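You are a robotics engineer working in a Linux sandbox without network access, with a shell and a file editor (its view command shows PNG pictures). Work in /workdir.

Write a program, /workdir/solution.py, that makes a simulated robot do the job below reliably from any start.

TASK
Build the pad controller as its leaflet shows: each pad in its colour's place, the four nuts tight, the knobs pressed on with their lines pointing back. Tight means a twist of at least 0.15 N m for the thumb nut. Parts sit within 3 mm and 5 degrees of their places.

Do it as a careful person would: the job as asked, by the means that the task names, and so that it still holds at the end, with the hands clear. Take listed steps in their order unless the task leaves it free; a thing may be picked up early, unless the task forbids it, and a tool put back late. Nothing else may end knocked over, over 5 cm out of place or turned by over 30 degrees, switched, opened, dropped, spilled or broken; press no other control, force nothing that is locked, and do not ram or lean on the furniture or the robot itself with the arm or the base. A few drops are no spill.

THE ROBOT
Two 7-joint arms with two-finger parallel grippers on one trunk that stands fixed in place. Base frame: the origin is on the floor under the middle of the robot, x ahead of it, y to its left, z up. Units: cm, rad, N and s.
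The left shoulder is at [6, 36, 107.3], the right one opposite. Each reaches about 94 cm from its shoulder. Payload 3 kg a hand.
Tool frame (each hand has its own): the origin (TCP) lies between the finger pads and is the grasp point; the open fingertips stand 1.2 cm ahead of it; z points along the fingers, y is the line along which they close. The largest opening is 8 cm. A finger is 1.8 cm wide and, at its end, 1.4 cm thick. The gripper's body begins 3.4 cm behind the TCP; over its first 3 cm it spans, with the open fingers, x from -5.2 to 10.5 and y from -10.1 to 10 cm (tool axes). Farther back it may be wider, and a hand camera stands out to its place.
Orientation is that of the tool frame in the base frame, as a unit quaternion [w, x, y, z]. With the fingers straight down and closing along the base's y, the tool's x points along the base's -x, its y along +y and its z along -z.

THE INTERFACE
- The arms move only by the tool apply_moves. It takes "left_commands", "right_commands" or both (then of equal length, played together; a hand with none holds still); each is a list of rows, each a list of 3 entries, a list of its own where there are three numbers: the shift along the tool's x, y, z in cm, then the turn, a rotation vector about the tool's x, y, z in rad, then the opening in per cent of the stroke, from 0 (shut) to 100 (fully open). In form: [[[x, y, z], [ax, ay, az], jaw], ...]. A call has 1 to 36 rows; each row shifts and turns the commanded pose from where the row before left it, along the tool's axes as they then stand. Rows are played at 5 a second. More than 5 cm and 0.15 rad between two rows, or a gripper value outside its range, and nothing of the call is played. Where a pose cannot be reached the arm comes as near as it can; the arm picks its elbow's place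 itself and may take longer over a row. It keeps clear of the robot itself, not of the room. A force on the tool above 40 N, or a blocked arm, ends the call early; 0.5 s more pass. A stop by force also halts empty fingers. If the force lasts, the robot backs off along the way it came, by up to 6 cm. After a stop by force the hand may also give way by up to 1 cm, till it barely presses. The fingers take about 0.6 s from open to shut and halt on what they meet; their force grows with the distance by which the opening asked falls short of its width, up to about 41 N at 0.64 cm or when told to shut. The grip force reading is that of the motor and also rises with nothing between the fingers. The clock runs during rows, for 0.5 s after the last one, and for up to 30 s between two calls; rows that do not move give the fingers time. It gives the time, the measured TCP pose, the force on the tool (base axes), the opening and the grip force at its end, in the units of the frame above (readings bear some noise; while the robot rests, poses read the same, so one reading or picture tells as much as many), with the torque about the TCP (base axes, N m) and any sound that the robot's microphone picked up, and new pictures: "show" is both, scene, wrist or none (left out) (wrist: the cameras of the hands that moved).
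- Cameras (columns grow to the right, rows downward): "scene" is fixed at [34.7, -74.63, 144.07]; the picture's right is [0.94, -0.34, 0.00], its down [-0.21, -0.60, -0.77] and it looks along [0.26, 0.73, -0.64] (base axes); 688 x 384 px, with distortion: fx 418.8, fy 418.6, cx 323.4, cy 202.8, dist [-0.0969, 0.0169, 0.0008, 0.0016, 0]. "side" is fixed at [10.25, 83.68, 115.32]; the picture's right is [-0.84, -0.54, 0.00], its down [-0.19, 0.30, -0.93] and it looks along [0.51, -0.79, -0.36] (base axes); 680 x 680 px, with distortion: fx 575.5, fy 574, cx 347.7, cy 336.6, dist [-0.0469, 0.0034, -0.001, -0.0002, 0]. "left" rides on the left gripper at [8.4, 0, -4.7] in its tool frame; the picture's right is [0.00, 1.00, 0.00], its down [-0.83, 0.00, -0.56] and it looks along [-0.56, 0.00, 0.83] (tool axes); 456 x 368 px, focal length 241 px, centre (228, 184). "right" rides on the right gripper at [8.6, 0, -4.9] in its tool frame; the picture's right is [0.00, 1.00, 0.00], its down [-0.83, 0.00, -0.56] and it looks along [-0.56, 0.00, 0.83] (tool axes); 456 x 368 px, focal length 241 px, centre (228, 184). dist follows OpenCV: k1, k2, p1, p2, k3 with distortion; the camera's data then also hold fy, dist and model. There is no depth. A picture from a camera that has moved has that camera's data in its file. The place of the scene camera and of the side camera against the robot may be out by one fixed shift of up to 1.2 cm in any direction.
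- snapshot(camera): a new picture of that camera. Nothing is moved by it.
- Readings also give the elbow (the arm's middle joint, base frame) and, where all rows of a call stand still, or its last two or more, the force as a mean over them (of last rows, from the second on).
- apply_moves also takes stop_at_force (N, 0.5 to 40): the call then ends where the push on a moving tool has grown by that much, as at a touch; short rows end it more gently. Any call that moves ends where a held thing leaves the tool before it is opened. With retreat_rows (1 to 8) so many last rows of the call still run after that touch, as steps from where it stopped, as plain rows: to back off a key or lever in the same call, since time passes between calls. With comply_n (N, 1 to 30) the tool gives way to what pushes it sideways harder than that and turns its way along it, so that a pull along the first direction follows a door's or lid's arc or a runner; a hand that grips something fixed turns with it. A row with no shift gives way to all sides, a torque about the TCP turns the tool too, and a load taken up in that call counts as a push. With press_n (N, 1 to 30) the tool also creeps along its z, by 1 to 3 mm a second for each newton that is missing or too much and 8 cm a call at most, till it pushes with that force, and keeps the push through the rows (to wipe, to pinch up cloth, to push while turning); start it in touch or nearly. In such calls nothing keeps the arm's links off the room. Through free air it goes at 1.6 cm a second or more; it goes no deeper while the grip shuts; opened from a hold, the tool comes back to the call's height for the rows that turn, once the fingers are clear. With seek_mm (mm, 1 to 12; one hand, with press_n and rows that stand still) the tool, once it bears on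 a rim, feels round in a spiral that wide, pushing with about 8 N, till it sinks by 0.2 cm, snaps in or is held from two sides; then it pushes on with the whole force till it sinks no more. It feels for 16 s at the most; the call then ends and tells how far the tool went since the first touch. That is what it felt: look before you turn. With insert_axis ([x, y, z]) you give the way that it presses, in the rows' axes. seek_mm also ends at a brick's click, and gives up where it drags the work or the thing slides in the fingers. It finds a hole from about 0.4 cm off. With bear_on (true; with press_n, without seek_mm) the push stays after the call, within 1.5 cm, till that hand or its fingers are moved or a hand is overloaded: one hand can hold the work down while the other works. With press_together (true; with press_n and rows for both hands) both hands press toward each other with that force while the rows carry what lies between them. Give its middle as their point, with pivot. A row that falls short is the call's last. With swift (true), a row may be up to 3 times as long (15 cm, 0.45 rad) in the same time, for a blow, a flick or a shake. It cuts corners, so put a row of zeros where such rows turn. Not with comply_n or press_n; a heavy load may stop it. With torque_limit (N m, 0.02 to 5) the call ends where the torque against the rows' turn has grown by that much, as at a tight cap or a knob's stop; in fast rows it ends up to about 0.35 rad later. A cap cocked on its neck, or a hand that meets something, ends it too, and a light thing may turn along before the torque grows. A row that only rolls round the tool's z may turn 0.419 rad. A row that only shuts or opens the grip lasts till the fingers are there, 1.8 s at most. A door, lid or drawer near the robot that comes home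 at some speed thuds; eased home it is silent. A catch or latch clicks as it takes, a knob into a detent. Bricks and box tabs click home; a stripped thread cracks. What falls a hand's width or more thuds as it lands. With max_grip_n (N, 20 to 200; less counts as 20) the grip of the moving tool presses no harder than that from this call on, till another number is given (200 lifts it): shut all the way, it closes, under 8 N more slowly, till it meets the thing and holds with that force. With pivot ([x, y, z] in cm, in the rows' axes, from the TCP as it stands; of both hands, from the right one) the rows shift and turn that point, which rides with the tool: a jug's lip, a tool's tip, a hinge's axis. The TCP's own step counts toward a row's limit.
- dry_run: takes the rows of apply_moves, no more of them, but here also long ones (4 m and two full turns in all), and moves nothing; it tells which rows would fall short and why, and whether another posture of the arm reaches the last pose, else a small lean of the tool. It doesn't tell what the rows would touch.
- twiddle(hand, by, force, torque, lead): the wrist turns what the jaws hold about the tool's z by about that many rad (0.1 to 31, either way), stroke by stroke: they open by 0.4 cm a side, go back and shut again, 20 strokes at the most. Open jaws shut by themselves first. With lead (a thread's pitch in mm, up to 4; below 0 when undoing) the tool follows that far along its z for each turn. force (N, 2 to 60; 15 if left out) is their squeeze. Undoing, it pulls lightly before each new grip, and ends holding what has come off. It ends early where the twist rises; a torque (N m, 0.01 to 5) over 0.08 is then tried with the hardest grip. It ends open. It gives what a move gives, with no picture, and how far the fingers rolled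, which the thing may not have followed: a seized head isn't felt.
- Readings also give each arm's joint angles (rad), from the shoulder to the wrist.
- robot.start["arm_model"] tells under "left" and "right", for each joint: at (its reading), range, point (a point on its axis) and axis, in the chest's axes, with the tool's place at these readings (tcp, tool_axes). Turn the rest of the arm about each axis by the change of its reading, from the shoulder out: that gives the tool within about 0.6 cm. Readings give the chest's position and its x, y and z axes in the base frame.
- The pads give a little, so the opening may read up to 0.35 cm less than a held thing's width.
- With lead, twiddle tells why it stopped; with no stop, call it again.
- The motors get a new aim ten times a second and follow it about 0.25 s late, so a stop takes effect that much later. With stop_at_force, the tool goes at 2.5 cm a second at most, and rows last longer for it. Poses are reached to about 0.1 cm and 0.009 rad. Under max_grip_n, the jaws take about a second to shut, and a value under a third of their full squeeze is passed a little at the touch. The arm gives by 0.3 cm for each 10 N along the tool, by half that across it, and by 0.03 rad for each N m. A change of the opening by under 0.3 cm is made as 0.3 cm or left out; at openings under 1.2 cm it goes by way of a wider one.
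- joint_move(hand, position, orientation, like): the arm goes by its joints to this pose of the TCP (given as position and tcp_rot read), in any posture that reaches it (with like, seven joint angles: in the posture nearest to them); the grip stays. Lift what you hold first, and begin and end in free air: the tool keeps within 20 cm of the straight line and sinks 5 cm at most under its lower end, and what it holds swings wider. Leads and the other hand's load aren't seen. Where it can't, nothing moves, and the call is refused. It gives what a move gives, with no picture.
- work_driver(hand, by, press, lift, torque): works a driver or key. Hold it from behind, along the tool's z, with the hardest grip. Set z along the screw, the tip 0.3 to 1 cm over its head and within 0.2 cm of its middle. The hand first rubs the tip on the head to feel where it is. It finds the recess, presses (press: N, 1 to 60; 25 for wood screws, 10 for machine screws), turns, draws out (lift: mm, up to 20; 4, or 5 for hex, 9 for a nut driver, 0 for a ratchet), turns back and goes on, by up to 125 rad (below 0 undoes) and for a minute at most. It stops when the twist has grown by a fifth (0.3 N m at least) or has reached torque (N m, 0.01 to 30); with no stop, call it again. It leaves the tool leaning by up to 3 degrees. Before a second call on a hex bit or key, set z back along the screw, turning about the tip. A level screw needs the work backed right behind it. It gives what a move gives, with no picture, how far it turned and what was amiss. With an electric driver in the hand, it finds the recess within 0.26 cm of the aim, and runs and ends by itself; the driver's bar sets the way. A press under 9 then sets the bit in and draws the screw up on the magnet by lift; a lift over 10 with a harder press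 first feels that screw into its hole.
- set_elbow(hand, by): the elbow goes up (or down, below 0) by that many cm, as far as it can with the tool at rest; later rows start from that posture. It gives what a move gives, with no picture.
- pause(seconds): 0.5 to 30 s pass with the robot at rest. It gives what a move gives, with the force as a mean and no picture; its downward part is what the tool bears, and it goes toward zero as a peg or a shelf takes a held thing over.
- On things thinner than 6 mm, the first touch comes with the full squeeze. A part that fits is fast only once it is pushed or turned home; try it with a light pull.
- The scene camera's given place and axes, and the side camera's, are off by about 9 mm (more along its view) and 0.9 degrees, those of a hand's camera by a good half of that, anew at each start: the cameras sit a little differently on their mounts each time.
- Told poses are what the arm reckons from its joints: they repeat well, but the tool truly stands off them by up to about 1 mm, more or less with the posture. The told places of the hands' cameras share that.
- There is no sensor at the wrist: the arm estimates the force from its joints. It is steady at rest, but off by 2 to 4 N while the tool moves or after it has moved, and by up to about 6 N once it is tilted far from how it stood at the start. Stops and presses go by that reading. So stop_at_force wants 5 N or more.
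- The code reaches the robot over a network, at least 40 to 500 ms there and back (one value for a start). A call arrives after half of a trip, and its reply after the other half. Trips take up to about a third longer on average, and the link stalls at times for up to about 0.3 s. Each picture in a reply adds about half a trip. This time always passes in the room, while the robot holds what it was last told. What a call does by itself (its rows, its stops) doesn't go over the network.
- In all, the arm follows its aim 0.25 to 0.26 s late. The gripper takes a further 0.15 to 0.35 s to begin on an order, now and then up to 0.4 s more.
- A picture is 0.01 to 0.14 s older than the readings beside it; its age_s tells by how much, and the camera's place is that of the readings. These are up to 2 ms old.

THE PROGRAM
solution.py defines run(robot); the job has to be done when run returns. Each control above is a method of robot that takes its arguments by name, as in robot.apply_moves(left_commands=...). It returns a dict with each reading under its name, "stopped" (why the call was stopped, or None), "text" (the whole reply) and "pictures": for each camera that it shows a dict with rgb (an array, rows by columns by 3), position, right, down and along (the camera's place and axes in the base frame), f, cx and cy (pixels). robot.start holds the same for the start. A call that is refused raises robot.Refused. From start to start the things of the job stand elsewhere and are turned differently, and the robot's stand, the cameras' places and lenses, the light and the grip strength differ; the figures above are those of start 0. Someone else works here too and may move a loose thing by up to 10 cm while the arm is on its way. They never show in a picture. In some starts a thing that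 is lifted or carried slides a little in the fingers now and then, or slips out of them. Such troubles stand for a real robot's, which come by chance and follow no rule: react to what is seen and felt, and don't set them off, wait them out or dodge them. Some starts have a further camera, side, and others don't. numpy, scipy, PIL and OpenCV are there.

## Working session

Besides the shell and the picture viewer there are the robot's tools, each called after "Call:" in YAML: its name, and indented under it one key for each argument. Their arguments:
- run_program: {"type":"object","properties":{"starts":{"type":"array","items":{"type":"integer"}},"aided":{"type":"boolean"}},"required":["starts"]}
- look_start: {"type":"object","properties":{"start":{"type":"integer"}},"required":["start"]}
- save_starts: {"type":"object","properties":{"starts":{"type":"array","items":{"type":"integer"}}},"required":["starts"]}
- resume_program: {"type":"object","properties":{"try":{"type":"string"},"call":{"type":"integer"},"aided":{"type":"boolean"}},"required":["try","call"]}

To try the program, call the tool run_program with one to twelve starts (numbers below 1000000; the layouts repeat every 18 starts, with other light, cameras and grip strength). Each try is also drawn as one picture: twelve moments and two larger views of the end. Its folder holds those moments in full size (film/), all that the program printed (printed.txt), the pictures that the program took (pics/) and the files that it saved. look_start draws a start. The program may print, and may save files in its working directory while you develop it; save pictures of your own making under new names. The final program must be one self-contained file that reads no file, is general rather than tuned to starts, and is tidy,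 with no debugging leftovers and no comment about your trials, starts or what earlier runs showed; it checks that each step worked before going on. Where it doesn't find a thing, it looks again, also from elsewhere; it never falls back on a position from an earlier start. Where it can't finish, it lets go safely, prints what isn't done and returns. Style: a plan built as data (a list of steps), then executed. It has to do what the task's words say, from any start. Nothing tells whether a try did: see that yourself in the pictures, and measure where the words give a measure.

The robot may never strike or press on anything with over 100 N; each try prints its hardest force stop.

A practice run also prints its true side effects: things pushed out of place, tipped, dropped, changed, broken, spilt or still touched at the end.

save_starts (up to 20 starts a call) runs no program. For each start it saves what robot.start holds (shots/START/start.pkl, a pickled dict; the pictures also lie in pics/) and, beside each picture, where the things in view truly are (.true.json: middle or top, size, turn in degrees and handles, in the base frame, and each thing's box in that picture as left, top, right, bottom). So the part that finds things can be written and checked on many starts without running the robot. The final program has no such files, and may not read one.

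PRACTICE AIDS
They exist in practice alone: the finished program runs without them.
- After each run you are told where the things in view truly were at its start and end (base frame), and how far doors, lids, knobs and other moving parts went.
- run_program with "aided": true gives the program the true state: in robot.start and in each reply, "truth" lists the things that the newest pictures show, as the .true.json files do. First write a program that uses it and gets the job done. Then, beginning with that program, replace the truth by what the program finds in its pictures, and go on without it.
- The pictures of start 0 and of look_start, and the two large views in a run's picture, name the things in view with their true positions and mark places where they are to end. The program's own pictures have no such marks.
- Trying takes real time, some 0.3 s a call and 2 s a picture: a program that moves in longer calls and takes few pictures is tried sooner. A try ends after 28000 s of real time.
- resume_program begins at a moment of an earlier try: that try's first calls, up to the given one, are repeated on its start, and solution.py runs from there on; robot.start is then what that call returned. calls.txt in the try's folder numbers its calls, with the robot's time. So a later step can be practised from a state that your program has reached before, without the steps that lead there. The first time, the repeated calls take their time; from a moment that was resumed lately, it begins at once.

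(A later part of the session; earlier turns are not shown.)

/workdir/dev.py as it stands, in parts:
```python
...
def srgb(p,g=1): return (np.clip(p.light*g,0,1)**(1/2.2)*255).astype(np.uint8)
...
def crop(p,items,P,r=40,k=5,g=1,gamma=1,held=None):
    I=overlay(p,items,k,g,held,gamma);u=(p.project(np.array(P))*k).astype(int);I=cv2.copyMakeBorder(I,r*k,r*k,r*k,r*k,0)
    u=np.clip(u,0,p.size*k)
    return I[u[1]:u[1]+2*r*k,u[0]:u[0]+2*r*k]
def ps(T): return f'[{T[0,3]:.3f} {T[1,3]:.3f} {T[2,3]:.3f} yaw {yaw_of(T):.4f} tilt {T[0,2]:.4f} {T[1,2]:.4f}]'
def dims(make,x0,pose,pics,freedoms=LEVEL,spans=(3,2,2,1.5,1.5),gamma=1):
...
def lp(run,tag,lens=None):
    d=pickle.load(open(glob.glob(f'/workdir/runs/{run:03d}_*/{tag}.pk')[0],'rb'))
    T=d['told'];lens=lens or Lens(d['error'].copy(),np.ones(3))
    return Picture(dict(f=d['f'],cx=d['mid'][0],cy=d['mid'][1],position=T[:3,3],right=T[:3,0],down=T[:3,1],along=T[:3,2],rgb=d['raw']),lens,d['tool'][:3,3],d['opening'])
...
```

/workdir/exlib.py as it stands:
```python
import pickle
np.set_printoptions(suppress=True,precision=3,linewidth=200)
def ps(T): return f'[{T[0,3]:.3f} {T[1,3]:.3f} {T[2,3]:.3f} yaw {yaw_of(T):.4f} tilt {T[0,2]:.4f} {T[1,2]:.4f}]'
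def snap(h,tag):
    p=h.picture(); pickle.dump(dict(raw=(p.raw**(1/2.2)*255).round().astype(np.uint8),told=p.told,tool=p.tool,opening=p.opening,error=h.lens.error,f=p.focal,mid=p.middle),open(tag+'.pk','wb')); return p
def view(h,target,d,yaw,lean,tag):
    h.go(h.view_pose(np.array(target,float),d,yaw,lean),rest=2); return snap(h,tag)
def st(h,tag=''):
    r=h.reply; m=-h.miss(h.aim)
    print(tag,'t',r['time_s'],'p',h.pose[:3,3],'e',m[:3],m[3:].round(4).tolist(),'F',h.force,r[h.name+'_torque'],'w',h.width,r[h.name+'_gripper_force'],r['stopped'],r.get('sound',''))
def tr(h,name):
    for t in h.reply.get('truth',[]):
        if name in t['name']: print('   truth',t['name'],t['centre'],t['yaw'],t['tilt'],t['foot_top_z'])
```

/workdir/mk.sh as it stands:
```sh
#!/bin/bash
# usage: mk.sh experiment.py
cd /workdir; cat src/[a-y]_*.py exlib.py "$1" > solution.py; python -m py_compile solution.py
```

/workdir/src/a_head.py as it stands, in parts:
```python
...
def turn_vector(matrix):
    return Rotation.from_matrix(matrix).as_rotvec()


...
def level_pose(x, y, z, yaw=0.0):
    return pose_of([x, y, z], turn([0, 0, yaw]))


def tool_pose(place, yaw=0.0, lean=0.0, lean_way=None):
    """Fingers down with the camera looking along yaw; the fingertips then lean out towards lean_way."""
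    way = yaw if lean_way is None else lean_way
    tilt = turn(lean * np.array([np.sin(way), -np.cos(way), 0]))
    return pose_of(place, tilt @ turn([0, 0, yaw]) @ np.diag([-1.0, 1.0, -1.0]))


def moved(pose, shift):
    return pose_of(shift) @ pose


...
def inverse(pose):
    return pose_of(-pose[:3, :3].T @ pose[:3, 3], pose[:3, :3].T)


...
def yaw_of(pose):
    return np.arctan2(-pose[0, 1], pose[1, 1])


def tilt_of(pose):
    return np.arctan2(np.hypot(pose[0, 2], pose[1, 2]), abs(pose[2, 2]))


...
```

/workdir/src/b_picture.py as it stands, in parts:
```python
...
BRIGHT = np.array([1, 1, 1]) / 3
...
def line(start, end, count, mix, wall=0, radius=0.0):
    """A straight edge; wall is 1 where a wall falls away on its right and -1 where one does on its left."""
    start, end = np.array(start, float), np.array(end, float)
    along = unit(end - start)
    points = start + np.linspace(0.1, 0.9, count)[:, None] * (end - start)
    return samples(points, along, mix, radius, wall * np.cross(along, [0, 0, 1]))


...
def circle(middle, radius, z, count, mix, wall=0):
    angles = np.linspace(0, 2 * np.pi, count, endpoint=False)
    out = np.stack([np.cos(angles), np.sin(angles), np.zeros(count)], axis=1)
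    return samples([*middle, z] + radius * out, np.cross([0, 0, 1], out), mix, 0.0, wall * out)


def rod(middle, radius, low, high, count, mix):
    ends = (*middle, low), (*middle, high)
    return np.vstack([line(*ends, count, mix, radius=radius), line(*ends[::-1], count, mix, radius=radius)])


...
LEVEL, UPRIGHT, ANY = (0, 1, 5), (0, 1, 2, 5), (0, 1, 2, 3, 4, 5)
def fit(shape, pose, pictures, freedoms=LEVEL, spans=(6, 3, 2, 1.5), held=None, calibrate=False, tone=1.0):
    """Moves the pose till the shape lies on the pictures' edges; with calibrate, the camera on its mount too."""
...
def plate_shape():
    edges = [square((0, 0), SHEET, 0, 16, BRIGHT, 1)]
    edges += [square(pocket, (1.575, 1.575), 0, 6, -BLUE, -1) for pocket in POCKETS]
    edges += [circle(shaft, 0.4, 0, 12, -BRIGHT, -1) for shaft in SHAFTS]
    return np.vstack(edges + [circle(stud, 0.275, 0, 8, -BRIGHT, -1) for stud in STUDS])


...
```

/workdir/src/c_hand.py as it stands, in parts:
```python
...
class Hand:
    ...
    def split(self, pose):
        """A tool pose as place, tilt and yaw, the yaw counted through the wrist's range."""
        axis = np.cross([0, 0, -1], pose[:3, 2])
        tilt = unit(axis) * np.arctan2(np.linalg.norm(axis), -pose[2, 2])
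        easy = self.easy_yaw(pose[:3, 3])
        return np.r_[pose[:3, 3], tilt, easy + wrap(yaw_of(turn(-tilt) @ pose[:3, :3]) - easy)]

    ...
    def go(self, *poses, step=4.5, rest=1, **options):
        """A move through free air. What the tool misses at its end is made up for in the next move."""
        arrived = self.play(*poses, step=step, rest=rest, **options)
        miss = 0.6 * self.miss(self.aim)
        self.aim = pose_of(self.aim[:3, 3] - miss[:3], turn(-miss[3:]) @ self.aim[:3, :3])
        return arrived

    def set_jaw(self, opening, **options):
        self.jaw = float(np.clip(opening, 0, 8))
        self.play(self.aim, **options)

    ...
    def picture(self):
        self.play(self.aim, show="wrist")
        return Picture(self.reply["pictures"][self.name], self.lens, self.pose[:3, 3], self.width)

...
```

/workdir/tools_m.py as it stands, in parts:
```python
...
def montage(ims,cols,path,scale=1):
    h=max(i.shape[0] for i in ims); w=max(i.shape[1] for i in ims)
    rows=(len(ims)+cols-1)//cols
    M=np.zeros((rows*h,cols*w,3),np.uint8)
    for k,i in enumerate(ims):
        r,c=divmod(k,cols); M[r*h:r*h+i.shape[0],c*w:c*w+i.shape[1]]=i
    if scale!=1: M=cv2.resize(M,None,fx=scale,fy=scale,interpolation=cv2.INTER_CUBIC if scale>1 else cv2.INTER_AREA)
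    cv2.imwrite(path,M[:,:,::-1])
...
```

Call:
resume_program:
  try: "runs/014_start0"
  call: 346
  aided: true

```text
start 0: the program ran to its end; ended at 833 s after 62 calls; force stops 0; side effects: none; picture: runs/016_start0/film.png
truly, at the start (base frame, cm): pad circuit board middle [68.9, 32.8, 77.3], turned 7.0 degrees; face plate middle [67.0, -17.6, 76.1], turned 176.0 degrees; yellow drum pad middle [61.4, 3.8, 74.7], turned -79.0 degrees; purple drum pad middle [57.6, 12.1, 74.7], turned 33.0 degrees; purple drum pad middle [48.4, -8.2, 74.7], turned -61.0 degrees; blue drum pad middle [50.4, 7.8, 74.7], turned 64.0 degrees; red drum pad middle [51.0, 20.0, 74.7], turned -24.0 degrees; yellow drum pad middle [55.3, 1.3, 74.7], turned 98.0 degrees; red drum pad middle [58.7, -4.8, 74.7], turned -67.0 degrees; blue drum pad middle [57.4, 19.2, 74.7], turned 117.0 degrees; thumb nut middle [59.3, -33.3, 74.7], turned -135.0 degrees; thumb nut middle [65.3, -38.4, 74.7], turned 54.0 degrees; thumb nut middle [53.2, -37.6, 74.7], turned 56.0 degrees; thumb nut middle [71.3, -30.8, 74.7], turned 43.0 degrees; black knob middle [55.3, 44.5, 74.9], turned -83.0 degrees; black knob middle [68.8, 46.0, 74.9], turned -67.0 degrees
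truly, at the end (base frame, cm): pad circuit board middle [62.2, 8.0, 76.9], turned -89.0 degrees; face plate middle [67.1, -17.5, 76.1], turned 176.0 degrees; yellow drum pad middle [62.1, 14.6, 76.5], turned -89.0 degrees; purple drum pad middle [62.1, 10.2, 76.5], turned -89.0 degrees; purple drum pad middle [62.2, 5.8, 76.5], turned -89.0 degrees; blue drum pad middle [62.3, 1.4, 76.5], turned 1.0 degrees; red drum pad middle [57.6, 14.5, 76.5], turned 1.0 degrees; yellow drum pad middle [57.7, 10.1, 76.5], turned 1.0 degrees; red drum pad middle [57.8, 5.7, 76.5], turned -179.0 degrees; blue drum pad middle [54.5, 0.8, 74.7], turned 90.0 degrees; thumb nut middle [57.3, -3.2, 77.5], turned -127.0 degrees; thumb nut middle [65.3, -38.4, 74.7], turned 54.0 degrees; thumb nut middle [53.2, -37.6, 74.7], turned 56.0 degrees; thumb nut middle [71.3, -30.8, 74.7], turned 43.0 degrees; black knob middle [67.0, 13.3, 77.7], turned -88.0 degrees; black knob middle [67.1, 8.1, 77.7], turned -83.0 degrees
ne 
   truth black knob [67.0, 13.3, 77.7] -88.0 0 [76.8, 78.6]
   truth black knob [67.0, 8.0, 77.8] -83.0 0 [76.9, 78.7]
h 0.7 1.18 t 821.8 p [66.91  7.98 78.6 ] e [ 0.002 -0.058  0.48 ] [-0.0028, -0.0019, -0.0028] F [-5.5  0.3  9.3] [-0.02, 0.05, -0.13] w 1.85 41.0 None 
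   truth black knob [67.0, 13.3, 77.7] -88.0 0 [76.8, 78.6]
   truth black knob [67.1, 8.0, 77.8] -83.0 0 [76.9, 78.7]
h 0.5 1.17 t 823.0 p [66.91  7.98 78.59] e [ 0.002 -0.058  0.67 ] [-0.0027, -0.0039, -0.0028] F [-7.   1.1 13.4] [0.0, 0.06, -0.13] w 1.85 41.3 None 
   truth black knob [67.0, 13.3, 77.7] -88.0 0 [76.8, 78.6]
   truth black knob [67.1, 8.0, 77.8] -83.0 0 [76.9, 78.7]
h 0.3 1.09 t 824.3 p [66.89  7.99 78.51] e [-0.018 -0.048  0.79 ] [-0.0008, -0.0018, -0.0028] F [-8.3  2.1 15.9] [0.01, 0.08, -0.14] w 1.85 41.3 None 
   truth black knob [67.0, 13.3, 77.7] -88.0 0 [76.8, 78.6]
   truth black knob [67.0, 8.1, 77.7] -83.0 0 [76.8, 78.6]
h 0.1 1.08 t 825.5 p [66.89  7.99 78.5 ] e [-0.018 -0.048  0.98 ] [-0.0007, -0.0038, -0.0028] F [-9.2  4.1 19.9] [0.03, 0.12, -0.15] w 1.85 41.0 None 
   truth black knob [67.0, 13.3, 77.7] -88.0 0 [76.8, 78.6]
   truth black knob [67.1, 8.1, 77.7] -83.0 0 [76.8, 78.6]
h -0.1 1.08 t 826.7 p [66.9   7.99 78.5 ] e [-0.008 -0.048  1.18 ] [-0.0006, -0.0058, -0.0028] F [-11.3   5.   24. ] [0.02, 0.09, -0.15] w 1.85 41.2 None 
   truth black knob [67.0, 13.3, 77.7] -88.0 0 [76.8, 78.6]
   truth black knob [67.1, 8.1, 77.7] -83.0 0 [76.8, 78.6]
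time_s: 826.7
left_position: [66.9, 7.99, 78.5]
left_tcp_rot: [0.002, -0.057, 0.998, 0.001]
left_wrist_force: [-11.3, 5.0, 24.0]
left_torque: [0.02, 0.09, -0.15]
left_width: 1.85
left_gripper_force: 41.2
left_joint angles: [-0.105, 0.909, 0.614, 1.662, -0.691, 0.799, 0.942]
left_elbow: [35.4, 34.29, 121.4]
right_position: [57.22, -3.27, 78.88]
right_tcp_rot: [-0.001, -0.639, 0.769, 0.001]
right_wrist_force: [-0.6, -0.3, -0.2]
right_torque: [0.02, 0.26, -0.11]
right_width: 3.08
right_gripper_force: 0.1
right_joint angles: [0.344, 0.639, 0.22, 1.969, -0.243, 0.562, -0.658]
right_elbow: [29.2, -25.8, 127.91]
left joints allow a turn about the tool's z of: [4.712, -1.222]
chest position: [-0.09, -0.0, 107.3]
chest axes: [[1.0, 0.0, 0.0008], [0.0, 1.0, 0.0], [-0.0008, 0.0, 1.0]]
   truth black knob [67.0, 13.3, 77.7] -88.0 0 [76.8, 78.6]
   truth black knob [67.1, 8.1, 77.7] -83.0 0 [76.8, 78.6]
   truth black knob [67.0, 13.3, 77.7] -88.0 0 [76.8, 78.6]
   truth black knob [67.1, 8.1, 77.7] -83.0 0 [76.8, 78.6]
```

```bash
cd /workdir; grep -v -e truth -e '^left_' -e '^right_' -e '^chest' runs/016_start0/printed.txt; python - <<'E'
from dev import *
def mk(r1,r0,h,w): 
    a,b=.2,.85
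    return np.vstack([circle((0, 0), r1, h, 24, -BRIGHT, 1), circle((0, 0), r0, 0, 24, -BRIGHT, -1), rod((0, 0), r1, 0.4, h, 4, -BRIGHT), line((w,a,h+.02),(w,b,h+.02),6,BRIGHT), line((-w,b,h+.02),(-w,a,h+.02),6,BRIGHT)])
ims=[]
for tone in (1,.7):
  for j,(x,y,a) in enumerate([(55.25,44.45,-83),(68.77,45.95,-67)]):
    pics=[lp(15,f'k{j}{i}') for i in range(3)]
    s,T=dims(mk,dict(r1=.95,r0=1.0,h=1.8,w=.1),level_pose(x,y,74.0,np.radians(a)),pics,UPRIGHT,gamma=tone)
    for p in pics: f=fit(s,T[0],[p],LEVEL,tone=tone,spans=(3,2,1.5));print('      ',ps(f.pose),np.degrees(yaw_of(f.pose)).round(1),f[1:]);ims.append(crop(p,[(s,f.pose)],(x,y,75),30,7,3)[::-1,::-1])
montage(ims[:6]+[cv2.resize(srgb(lp(16,t),2)[::-1,::-1],(420,340)) for t in 'm0 o0 q0 m1 o1 q1'.split()],3,'tmp/m1.png')
E
```

```text
[55.209 44.400 74.000 yaw -1.4635 tilt 0.0000 0.0000] (np.float64(0.8636363636363636), 38)
 t 752.3 p [55.22 44.34 75.72] e [ 0.005 -0.024  0.008] [-0.0001, 0.0016, 0.0019] F [-1.6  0.2  1.1] [-0.05, -0.11, -0.12] w 3.64 0.1 None 
shut t 753.7 p [55.22 44.35 75.73] e [ 0.005 -0.014  0.018] [0.0, -0.0004, 0.0019] F [-1.7  0.2  1.1] [-0.05, -0.12, -0.12] w 1.85 41.2 None 
[0.002 0.051 1.730 yaw 1.5756 tilt 0.0020 0.0001]
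[62.036 7.957 75.750 yaw -1.5570 tilt 0.0000 0.0000] (np.float64(0.8910891089108911), 90)
near t 765.8 p [66.89 13.21 80.18] e [ 0.008 -0.006 -0.   ] [0.0008, 0.0008, 0.0014] F [-1.6 -0.2 -0.6] [-0.04, -0.04, -0.18] w 1.85 40.6 None 
h 2.5 2.46 t 767.1 p [66.91 13.22 79.94] e [ 0.028  0.004 -0.04 ] [0.0008, 0.0008, 0.0014] F [-1.4 -0.4  0. ] [-0.09, -0.08, -0.18] w 1.85 41.0 None 
h 2.3 2.36 t 768.3 p [66.91 13.24 79.84] e [0.028 0.024 0.06 ] [0.0008, 0.0008, 0.0014] F [-0.8 -0.9  0. ] [-0.01, -0.01, -0.12] w 1.85 41.7 None 
h 2.1 2.14 t 769.6 p [66.85 13.21 79.62] e [-0.032 -0.006  0.04 ] [0.0008, 0.0008, 0.0014] F [-1.6 -0.6  1.1] [-0.01, 0.05, -0.14] w 1.85 40.8 None 
h 1.9 1.92 t 770.8 p [66.84 13.23 79.4 ] e [-0.042  0.014  0.02 ] [0.0008, 0.0008, 0.0014] F [-1.7 -1.4 -0.2] [0.06, -0.04, -0.11] w 1.85 41.0 None 
h 1.7 1.73 t 772.1 p [66.84 13.21 79.21] e [-0.042 -0.006  0.03 ] [0.0008, 0.0008, 0.0014] F [-1.3 -0.8 -0.4] [0.01, 0.09, -0.05] w 1.85 41.0 None 
h 1.5 1.51 t 773.3 p [66.84 13.24 78.99] e [-0.042  0.024  0.01 ] [0.0008, 0.0008, 0.0014] F [-1.8  0.2  0.8] [-0.05, 0.03, -0.06] w 1.85 40.7 None 
h 1.3 1.32 t 774.6 p [66.85 13.22 78.8 ] e [-0.032  0.004  0.02 ] [0.0008, 0.0008, 0.0014] F [-1.7 -0.7  0.7] [0.05, -0.02, -0.09] w 1.85 41.0 None 
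h 1.1 1.19 t 775.8 p [66.85 13.23 78.67] e [-0.032  0.014  0.09 ] [0.0008, 0.0008, 0.0014] F [-2.9 -0.8  2.8] [0.11, -0.09, -0.08] w 1.85 41.1 None 
h 0.9 1.18 t 777.1 p [66.85 13.22 78.66] e [-0.032  0.004  0.28 ] [0.0008, 0.0008, 0.0014] F [-4.6 -0.1  7.6] [0.12, -0.09, -0.08] w 1.85 41.0 None 
h 0.7 1.17 t 778.3 p [66.85 13.19 78.65] e [-0.032 -0.026  0.47 ] [0.0008, 0.0008, 0.0014] F [-6.3  0.8 11.7] [0.12, -0.09, -0.1] w 1.85 40.7 None 
h 0.5 1.17 t 779.5 p [66.85 13.19 78.65] e [-0.032 -0.026  0.67 ] [0.0008, -0.0012, 0.0014] F [-8.2  2.2 16.1] [0.12, -0.06, -0.09] w 1.85 41.2 None 
h 0.3 1.07 t 780.8 p [66.83 13.23 78.55] e [-0.052  0.014  0.77 ] [0.0028, 0.0008, 0.0014] F [-9.6  3.2 17.9] [0.21, -0.03, -0.09] w 1.85 41.0 None 
h 0.1 1.07 t 782.0 p [66.83 13.23 78.55] e [-0.052  0.014  0.97 ] [0.0008, -0.0012, 0.0014] F [-10.5   3.3  22.1] [0.24, -0.01, -0.1] w 1.85 41.2 None 
h -0.1 1.07 t 783.2 p [66.83 13.22 78.55] e [-0.052  0.004  1.17 ] [0.0008, -0.0032, 0.0014] F [-12.3   4.3  26.2] [0.23, 0.01, -0.09] w 1.85 41.1 None 
time_s: 783.2
left joints allow a turn about the tool's z of: [4.538, -1.92]
[68.785 45.886 74.000 yaw -1.1802 tilt 0.0000 0.0000] (np.float64(0.8863636363636364), 39)
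 t 795.9 p [68.77 45.85 75.66] e [-0.006 -0.014 -0.016] [0.0016, 0.0003, 0.0015] F [-1.8 -0.3  0.3] [0.0, 0.03, -0.1] w 3.55 0.1 None 
shut t 797.3 p [68.76 45.84 75.67] e [-0.016 -0.024 -0.006] [0.0012, 0.0023, -0.0004] F [-1.9 -0.2  0.4] [0.0, 0.02, -0.1] w 1.85 40.6 None 
[-0.043 0.026 1.670 yaw 1.5727 tilt 0.0012 0.0043]
[62.044 7.953 75.750 yaw -1.5577 tilt 0.0000 0.0000] (np.float64(0.832), 104)
near t 809.6 p [66.91  8.06 80.09] e [ 0.002  0.022 -0.012] [-0.0009, 0.0002, 0.0012] F [-1.5 -0.1  0.7] [-0.04, 0.09, -0.23] w 1.85 40.9 None 
h 2.5 2.46 t 810.8 p [66.88  8.01 79.88] e [-0.028 -0.028 -0.04 ] [-0.0009, 0.0002, -0.0028] F [-1.9  0.3  1.2] [-0.13, -0.01, -0.2] w 1.85 41.0 None 
h 2.3 2.29 t 812.0 p [66.9   8.   79.71] e [-0.008 -0.038 -0.01 ] [-0.0009, 0.0002, -0.0028] F [-1.4  0.8 -0.2] [-0.14, 0.11, -0.2] w 1.85 40.8 None 
h 2.1 2.05 t 813.2 p [66.89  8.   79.47] e [-0.018 -0.038 -0.05 ] [-0.0009, 0.0002, -0.0028] F [-1.4  0.4  0.2] [-0.05, 0.09, -0.11] w 1.85 41.0 None 
h 1.9 1.88 t 814.5 p [66.89  8.01 79.3 ] e [-0.018 -0.028 -0.02 ] [-0.0009, 0.0002, -0.0028] F [-2.   0.3  0.4] [-0.07, -0.07, -0.12] w 1.85 41.3 None 
h 1.7 1.68 t 815.7 p [66.88  8.   79.1 ] e [-0.028 -0.038 -0.02 ] [-0.0009, 0.0002, -0.0028] F [-1.6 -0.1 -0.1] [-0.04, 0.0, -0.19] w 1.85 40.8 None 
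h 1.5 1.48 t 816.9 p [66.89  8.01 78.9 ] e [-0.018 -0.028 -0.02 ] [-0.0009, 0.0002, -0.0028] F [-0.7 -0.3 -0.1] [-0.02, 0.1, -0.15] w 1.85 40.7 None 
h 1.3 1.28 t 818.1 p [66.87  8.   78.7 ] e [-0.038 -0.038 -0.02 ] [-0.0009, 0.0002, -0.0028] F [-0.7 -0.5 -1.1] [-0.03, 0.06, -0.17] w 1.85 41.3 None 
h 1.1 1.19 t 819.3 p [66.91  8.01 78.61] e [ 0.002 -0.028  0.09 ] [-0.0009, 0.0002, -0.0028] F [-1.4  0.   1.3] [-0.01, 0.02, -0.11] w 1.85 40.9 None 
h 0.9 1.19 t 820.6 p [66.91  7.99 78.61] e [ 0.002 -0.048  0.29 ] [-0.0008, -0.0018, -0.0028] F [-3.1  0.6  5.3] [-0.01, 0.03, -0.12] w 1.85 41.4 None 
h 0.7 1.18 t 821.8 p [66.91  7.98 78.6 ] e [ 0.002 -0.058  0.48 ] [-0.0028, -0.0019, -0.0028] F [-5.5  0.3  9.3] [-0.02, 0.05, -0.13] w 1.85 41.0 None 
h 0.5 1.17 t 823.0 p [66.91  7.98 78.59] e [ 0.002 -0.058  0.67 ] [-0.0027, -0.0039, -0.0028] F [-7.   1.1 13.4] [0.0, 0.06, -0.13] w 1.85 41.3 None 
h 0.3 1.09 t 824.3 p [66.89  7.99 78.51] e [-0.018 -0.048  0.79 ] [-0.0008, -0.0018, -0.0028] F [-8.3  2.1 15.9] [0.01, 0.08, -0.14] w 1.85 41.3 None 
h 0.1 1.08 t 825.5 p [66.89  7.99 78.5 ] e [-0.018 -0.048  0.98 ] [-0.0007, -0.0038, -0.0028] F [-9.2  4.1 19.9] [0.03, 0.12, -0.15] w 1.85 41.0 None 
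h -0.1 1.08 t 826.7 p [66.9   7.99 78.5 ] e [-0.008 -0.048  1.18 ] [-0.0006, -0.0058, -0.0028] F [-11.3   5.   24. ] [0.02, 0.09, -0.15] w 1.85 41.2 None 
time_s: 826.7
left joints allow a turn about the tool's z of: [4.712, -1.222]
139 0.232 {'r1': 0.982, 'r0': 1.08, 'h': 1.74, 'w': 0.088}
    [55.257 44.423 73.992 yaw -1.5244 tilt 0.0000 0.0000]
       [55.248 44.428 73.992 yaw -1.4808 tilt 0.0000 0.0000] -84.8 (np.float64(0.9318181818181818), 41)
       [55.272 44.398 73.992 yaw -1.4758 tilt 0.0000 0.0000] -84.6 (np.float64(0.9318181818181818), 41)
       [55.248 44.434 73.992 yaw -1.6200 tilt 0.0000 0.0000] -92.8 (np.float64(0.8863636363636364), 39)
137 0.21 {'r1': 0.972, 'r0': 1.07, 'h': 1.758, 'w': 0.09}
    [68.780 45.921 73.997 yaw -1.2457 tilt 0.0000 0.0000]
       [68.815 45.928 73.997 yaw -1.2128 tilt 0.0000 0.0000] -69.5 (np.float64(0.8863636363636364), 39)
       [68.776 45.900 73.997 yaw -1.2142 tilt 0.0000 0.0000] -69.6 (np.float64(0.8863636363636364), 39)
       [68.771 45.932 73.997 yaw -1.2944 tilt 0.0000 0.0000] -74.2 (np.float64(0.9772727272727273), 43)
137 0.241 {'r1': 0.97, 'r0': 1.074, 'h': 1.749, 'w': 0.096}
    [55.261 44.422 73.991 yaw -1.5163 tilt 0.0000 0.0000]
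       [55.250 44.427 73.991 yaw -1.4806 tilt 0.0000 0.0000] -84.8 (np.float64(0.9318181818181818), 41)
       [55.274 44.396 73.991 yaw -1.4723 tilt 0.0000 0.0000] -84.4 (np.float64(0.9069767441860465), 39)
       [55.249 44.432 73.991 yaw -1.5889 tilt 0.0000 0.0000] -91.0 (np.float64(0.8863636363636364), 39)
137 0.21 {'r1': 0.968, 'r0': 1.061, 'h': 1.758, 'w': 0.099}
    [68.780 45.922 73.996 yaw -1.2463 tilt 0.0000 0.0000]
       [68.814 45.928 73.996 yaw -1.2163 tilt 0.0000 0.0000] -69.7 (np.float64(0.9318181818181818), 41)
       [68.777 45.900 73.996 yaw -1.2146 tilt 0.0000 0.0000] -69.6 (np.float64(0.9090909090909091), 40)
       [68.770 45.933 73.996 yaw -1.2944 tilt 0.0000 0.0000] -74.2 (np.float64(0.9772727272727273), 43)
```

View /workdir/tmp/m1.png

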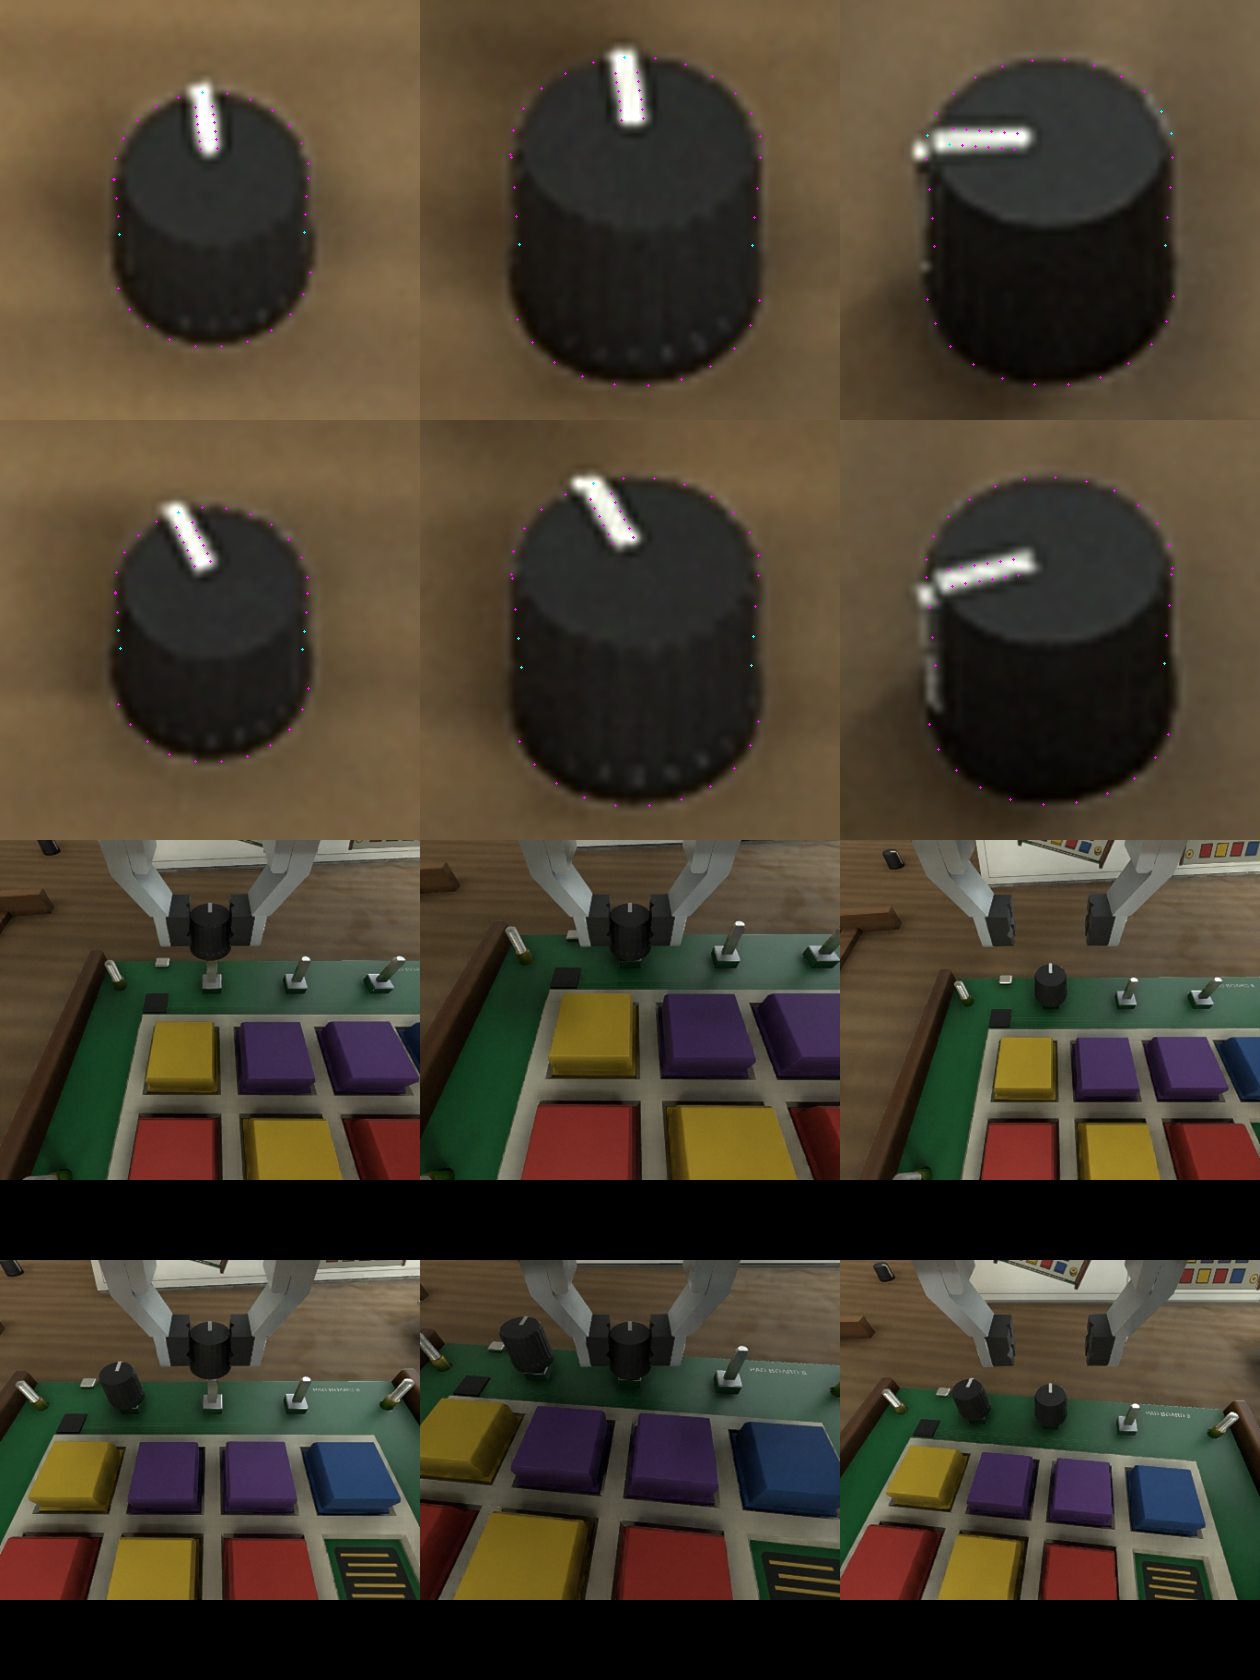

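```bash
cd /workdir; cat > ex10.py <<'E'
def truth_of(reply,name):
    return [t for t in reply.get('truth',[]) if name in t['name']]
def run(robot):
    L=Hand(robot,'left');R=Hand(robot,'right')
    t=truth_of(robot.start,'plate')[0]
    P=level_pose(t['centre'][0],t['centre'][1],76.22,np.radians(t['yaw']))
    R.go(tool_pose([*P[:2,3],100],0))
    pics=[view(R,P[:3,3],d,y,l,f'f{i}') for i,(d,y,l) in enumerate([(32,0,-.45),(27,1.2,-.45)])]
    for i,(h,y) in enumerate([(4.5,-1.5),(4.5,0),(4.5,3.0)]):
        R.go(tool_pose(P[:3,3]+[0,0,h],y),rest=2);pics.append(snap(R,f'k{i}'))
    f=fit(plate_shape(),P,pics,UPRIGHT,(16,12,10,8,6,4,3,2,1.5),calibrate=True);print(ps(f.pose),f.share,R.lens.error);P=f.pose;P0=P
    for k in range(15):
        up=[.7,.3,.55][k%3];grip=tool_pose([0,0,up],-np.pi/2)
        R.jaw=2.3
        R.go(moved(P@grip,[0,0,4]),rest=2);p=R.picture()
        f=fit(plate_shape(),P,[p],ANY,(30,20,12,8,5,3,2));P=f.pose
        if f.share<.7 or tilt_of(P)>.02: print('lost',ps(P),f[1:]);tr(R,'plate');return
        R.go(moved(P@grip,[0,0,1.5]));R.go(P@grip,step=1);R.set_jaw(0);w0=R.width;held=inverse(R.pose)@P;z=R.aim
        for j,way in enumerate([[[0,0,1],[0,0,5]],[[-8,0,5],[0,0,5]],[[0,0,.3]]]):
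            ok=R.go(*[moved(z,w) for w in way],step=2.5,rest=1)
            if R.reply['stopped']: print(k,up,j,'STOP',R.reply['stopped'],R.width,R.pose[:3,3]-z[:3,3]);break
            p=R.picture();f=fit(plate_shape(),p.tool@held,[p],ANY,(8,5,3,2));new=inverse(p.tool)@f.pose
            d=inverse(held)@new;held=new
            print(k,up,j,'w',w0,R.width,'moved',d[:3,3],turn_vector(d[:3,:3]),round(f.share,2))
        else:
            R.go(P0@inverse(held),step=.5)
        R.set_jaw(2.3);R.go(moved(R.aim,[0,0,4]));P=P0
E
./mk.sh ex10.py
```

```text
(no output)
```

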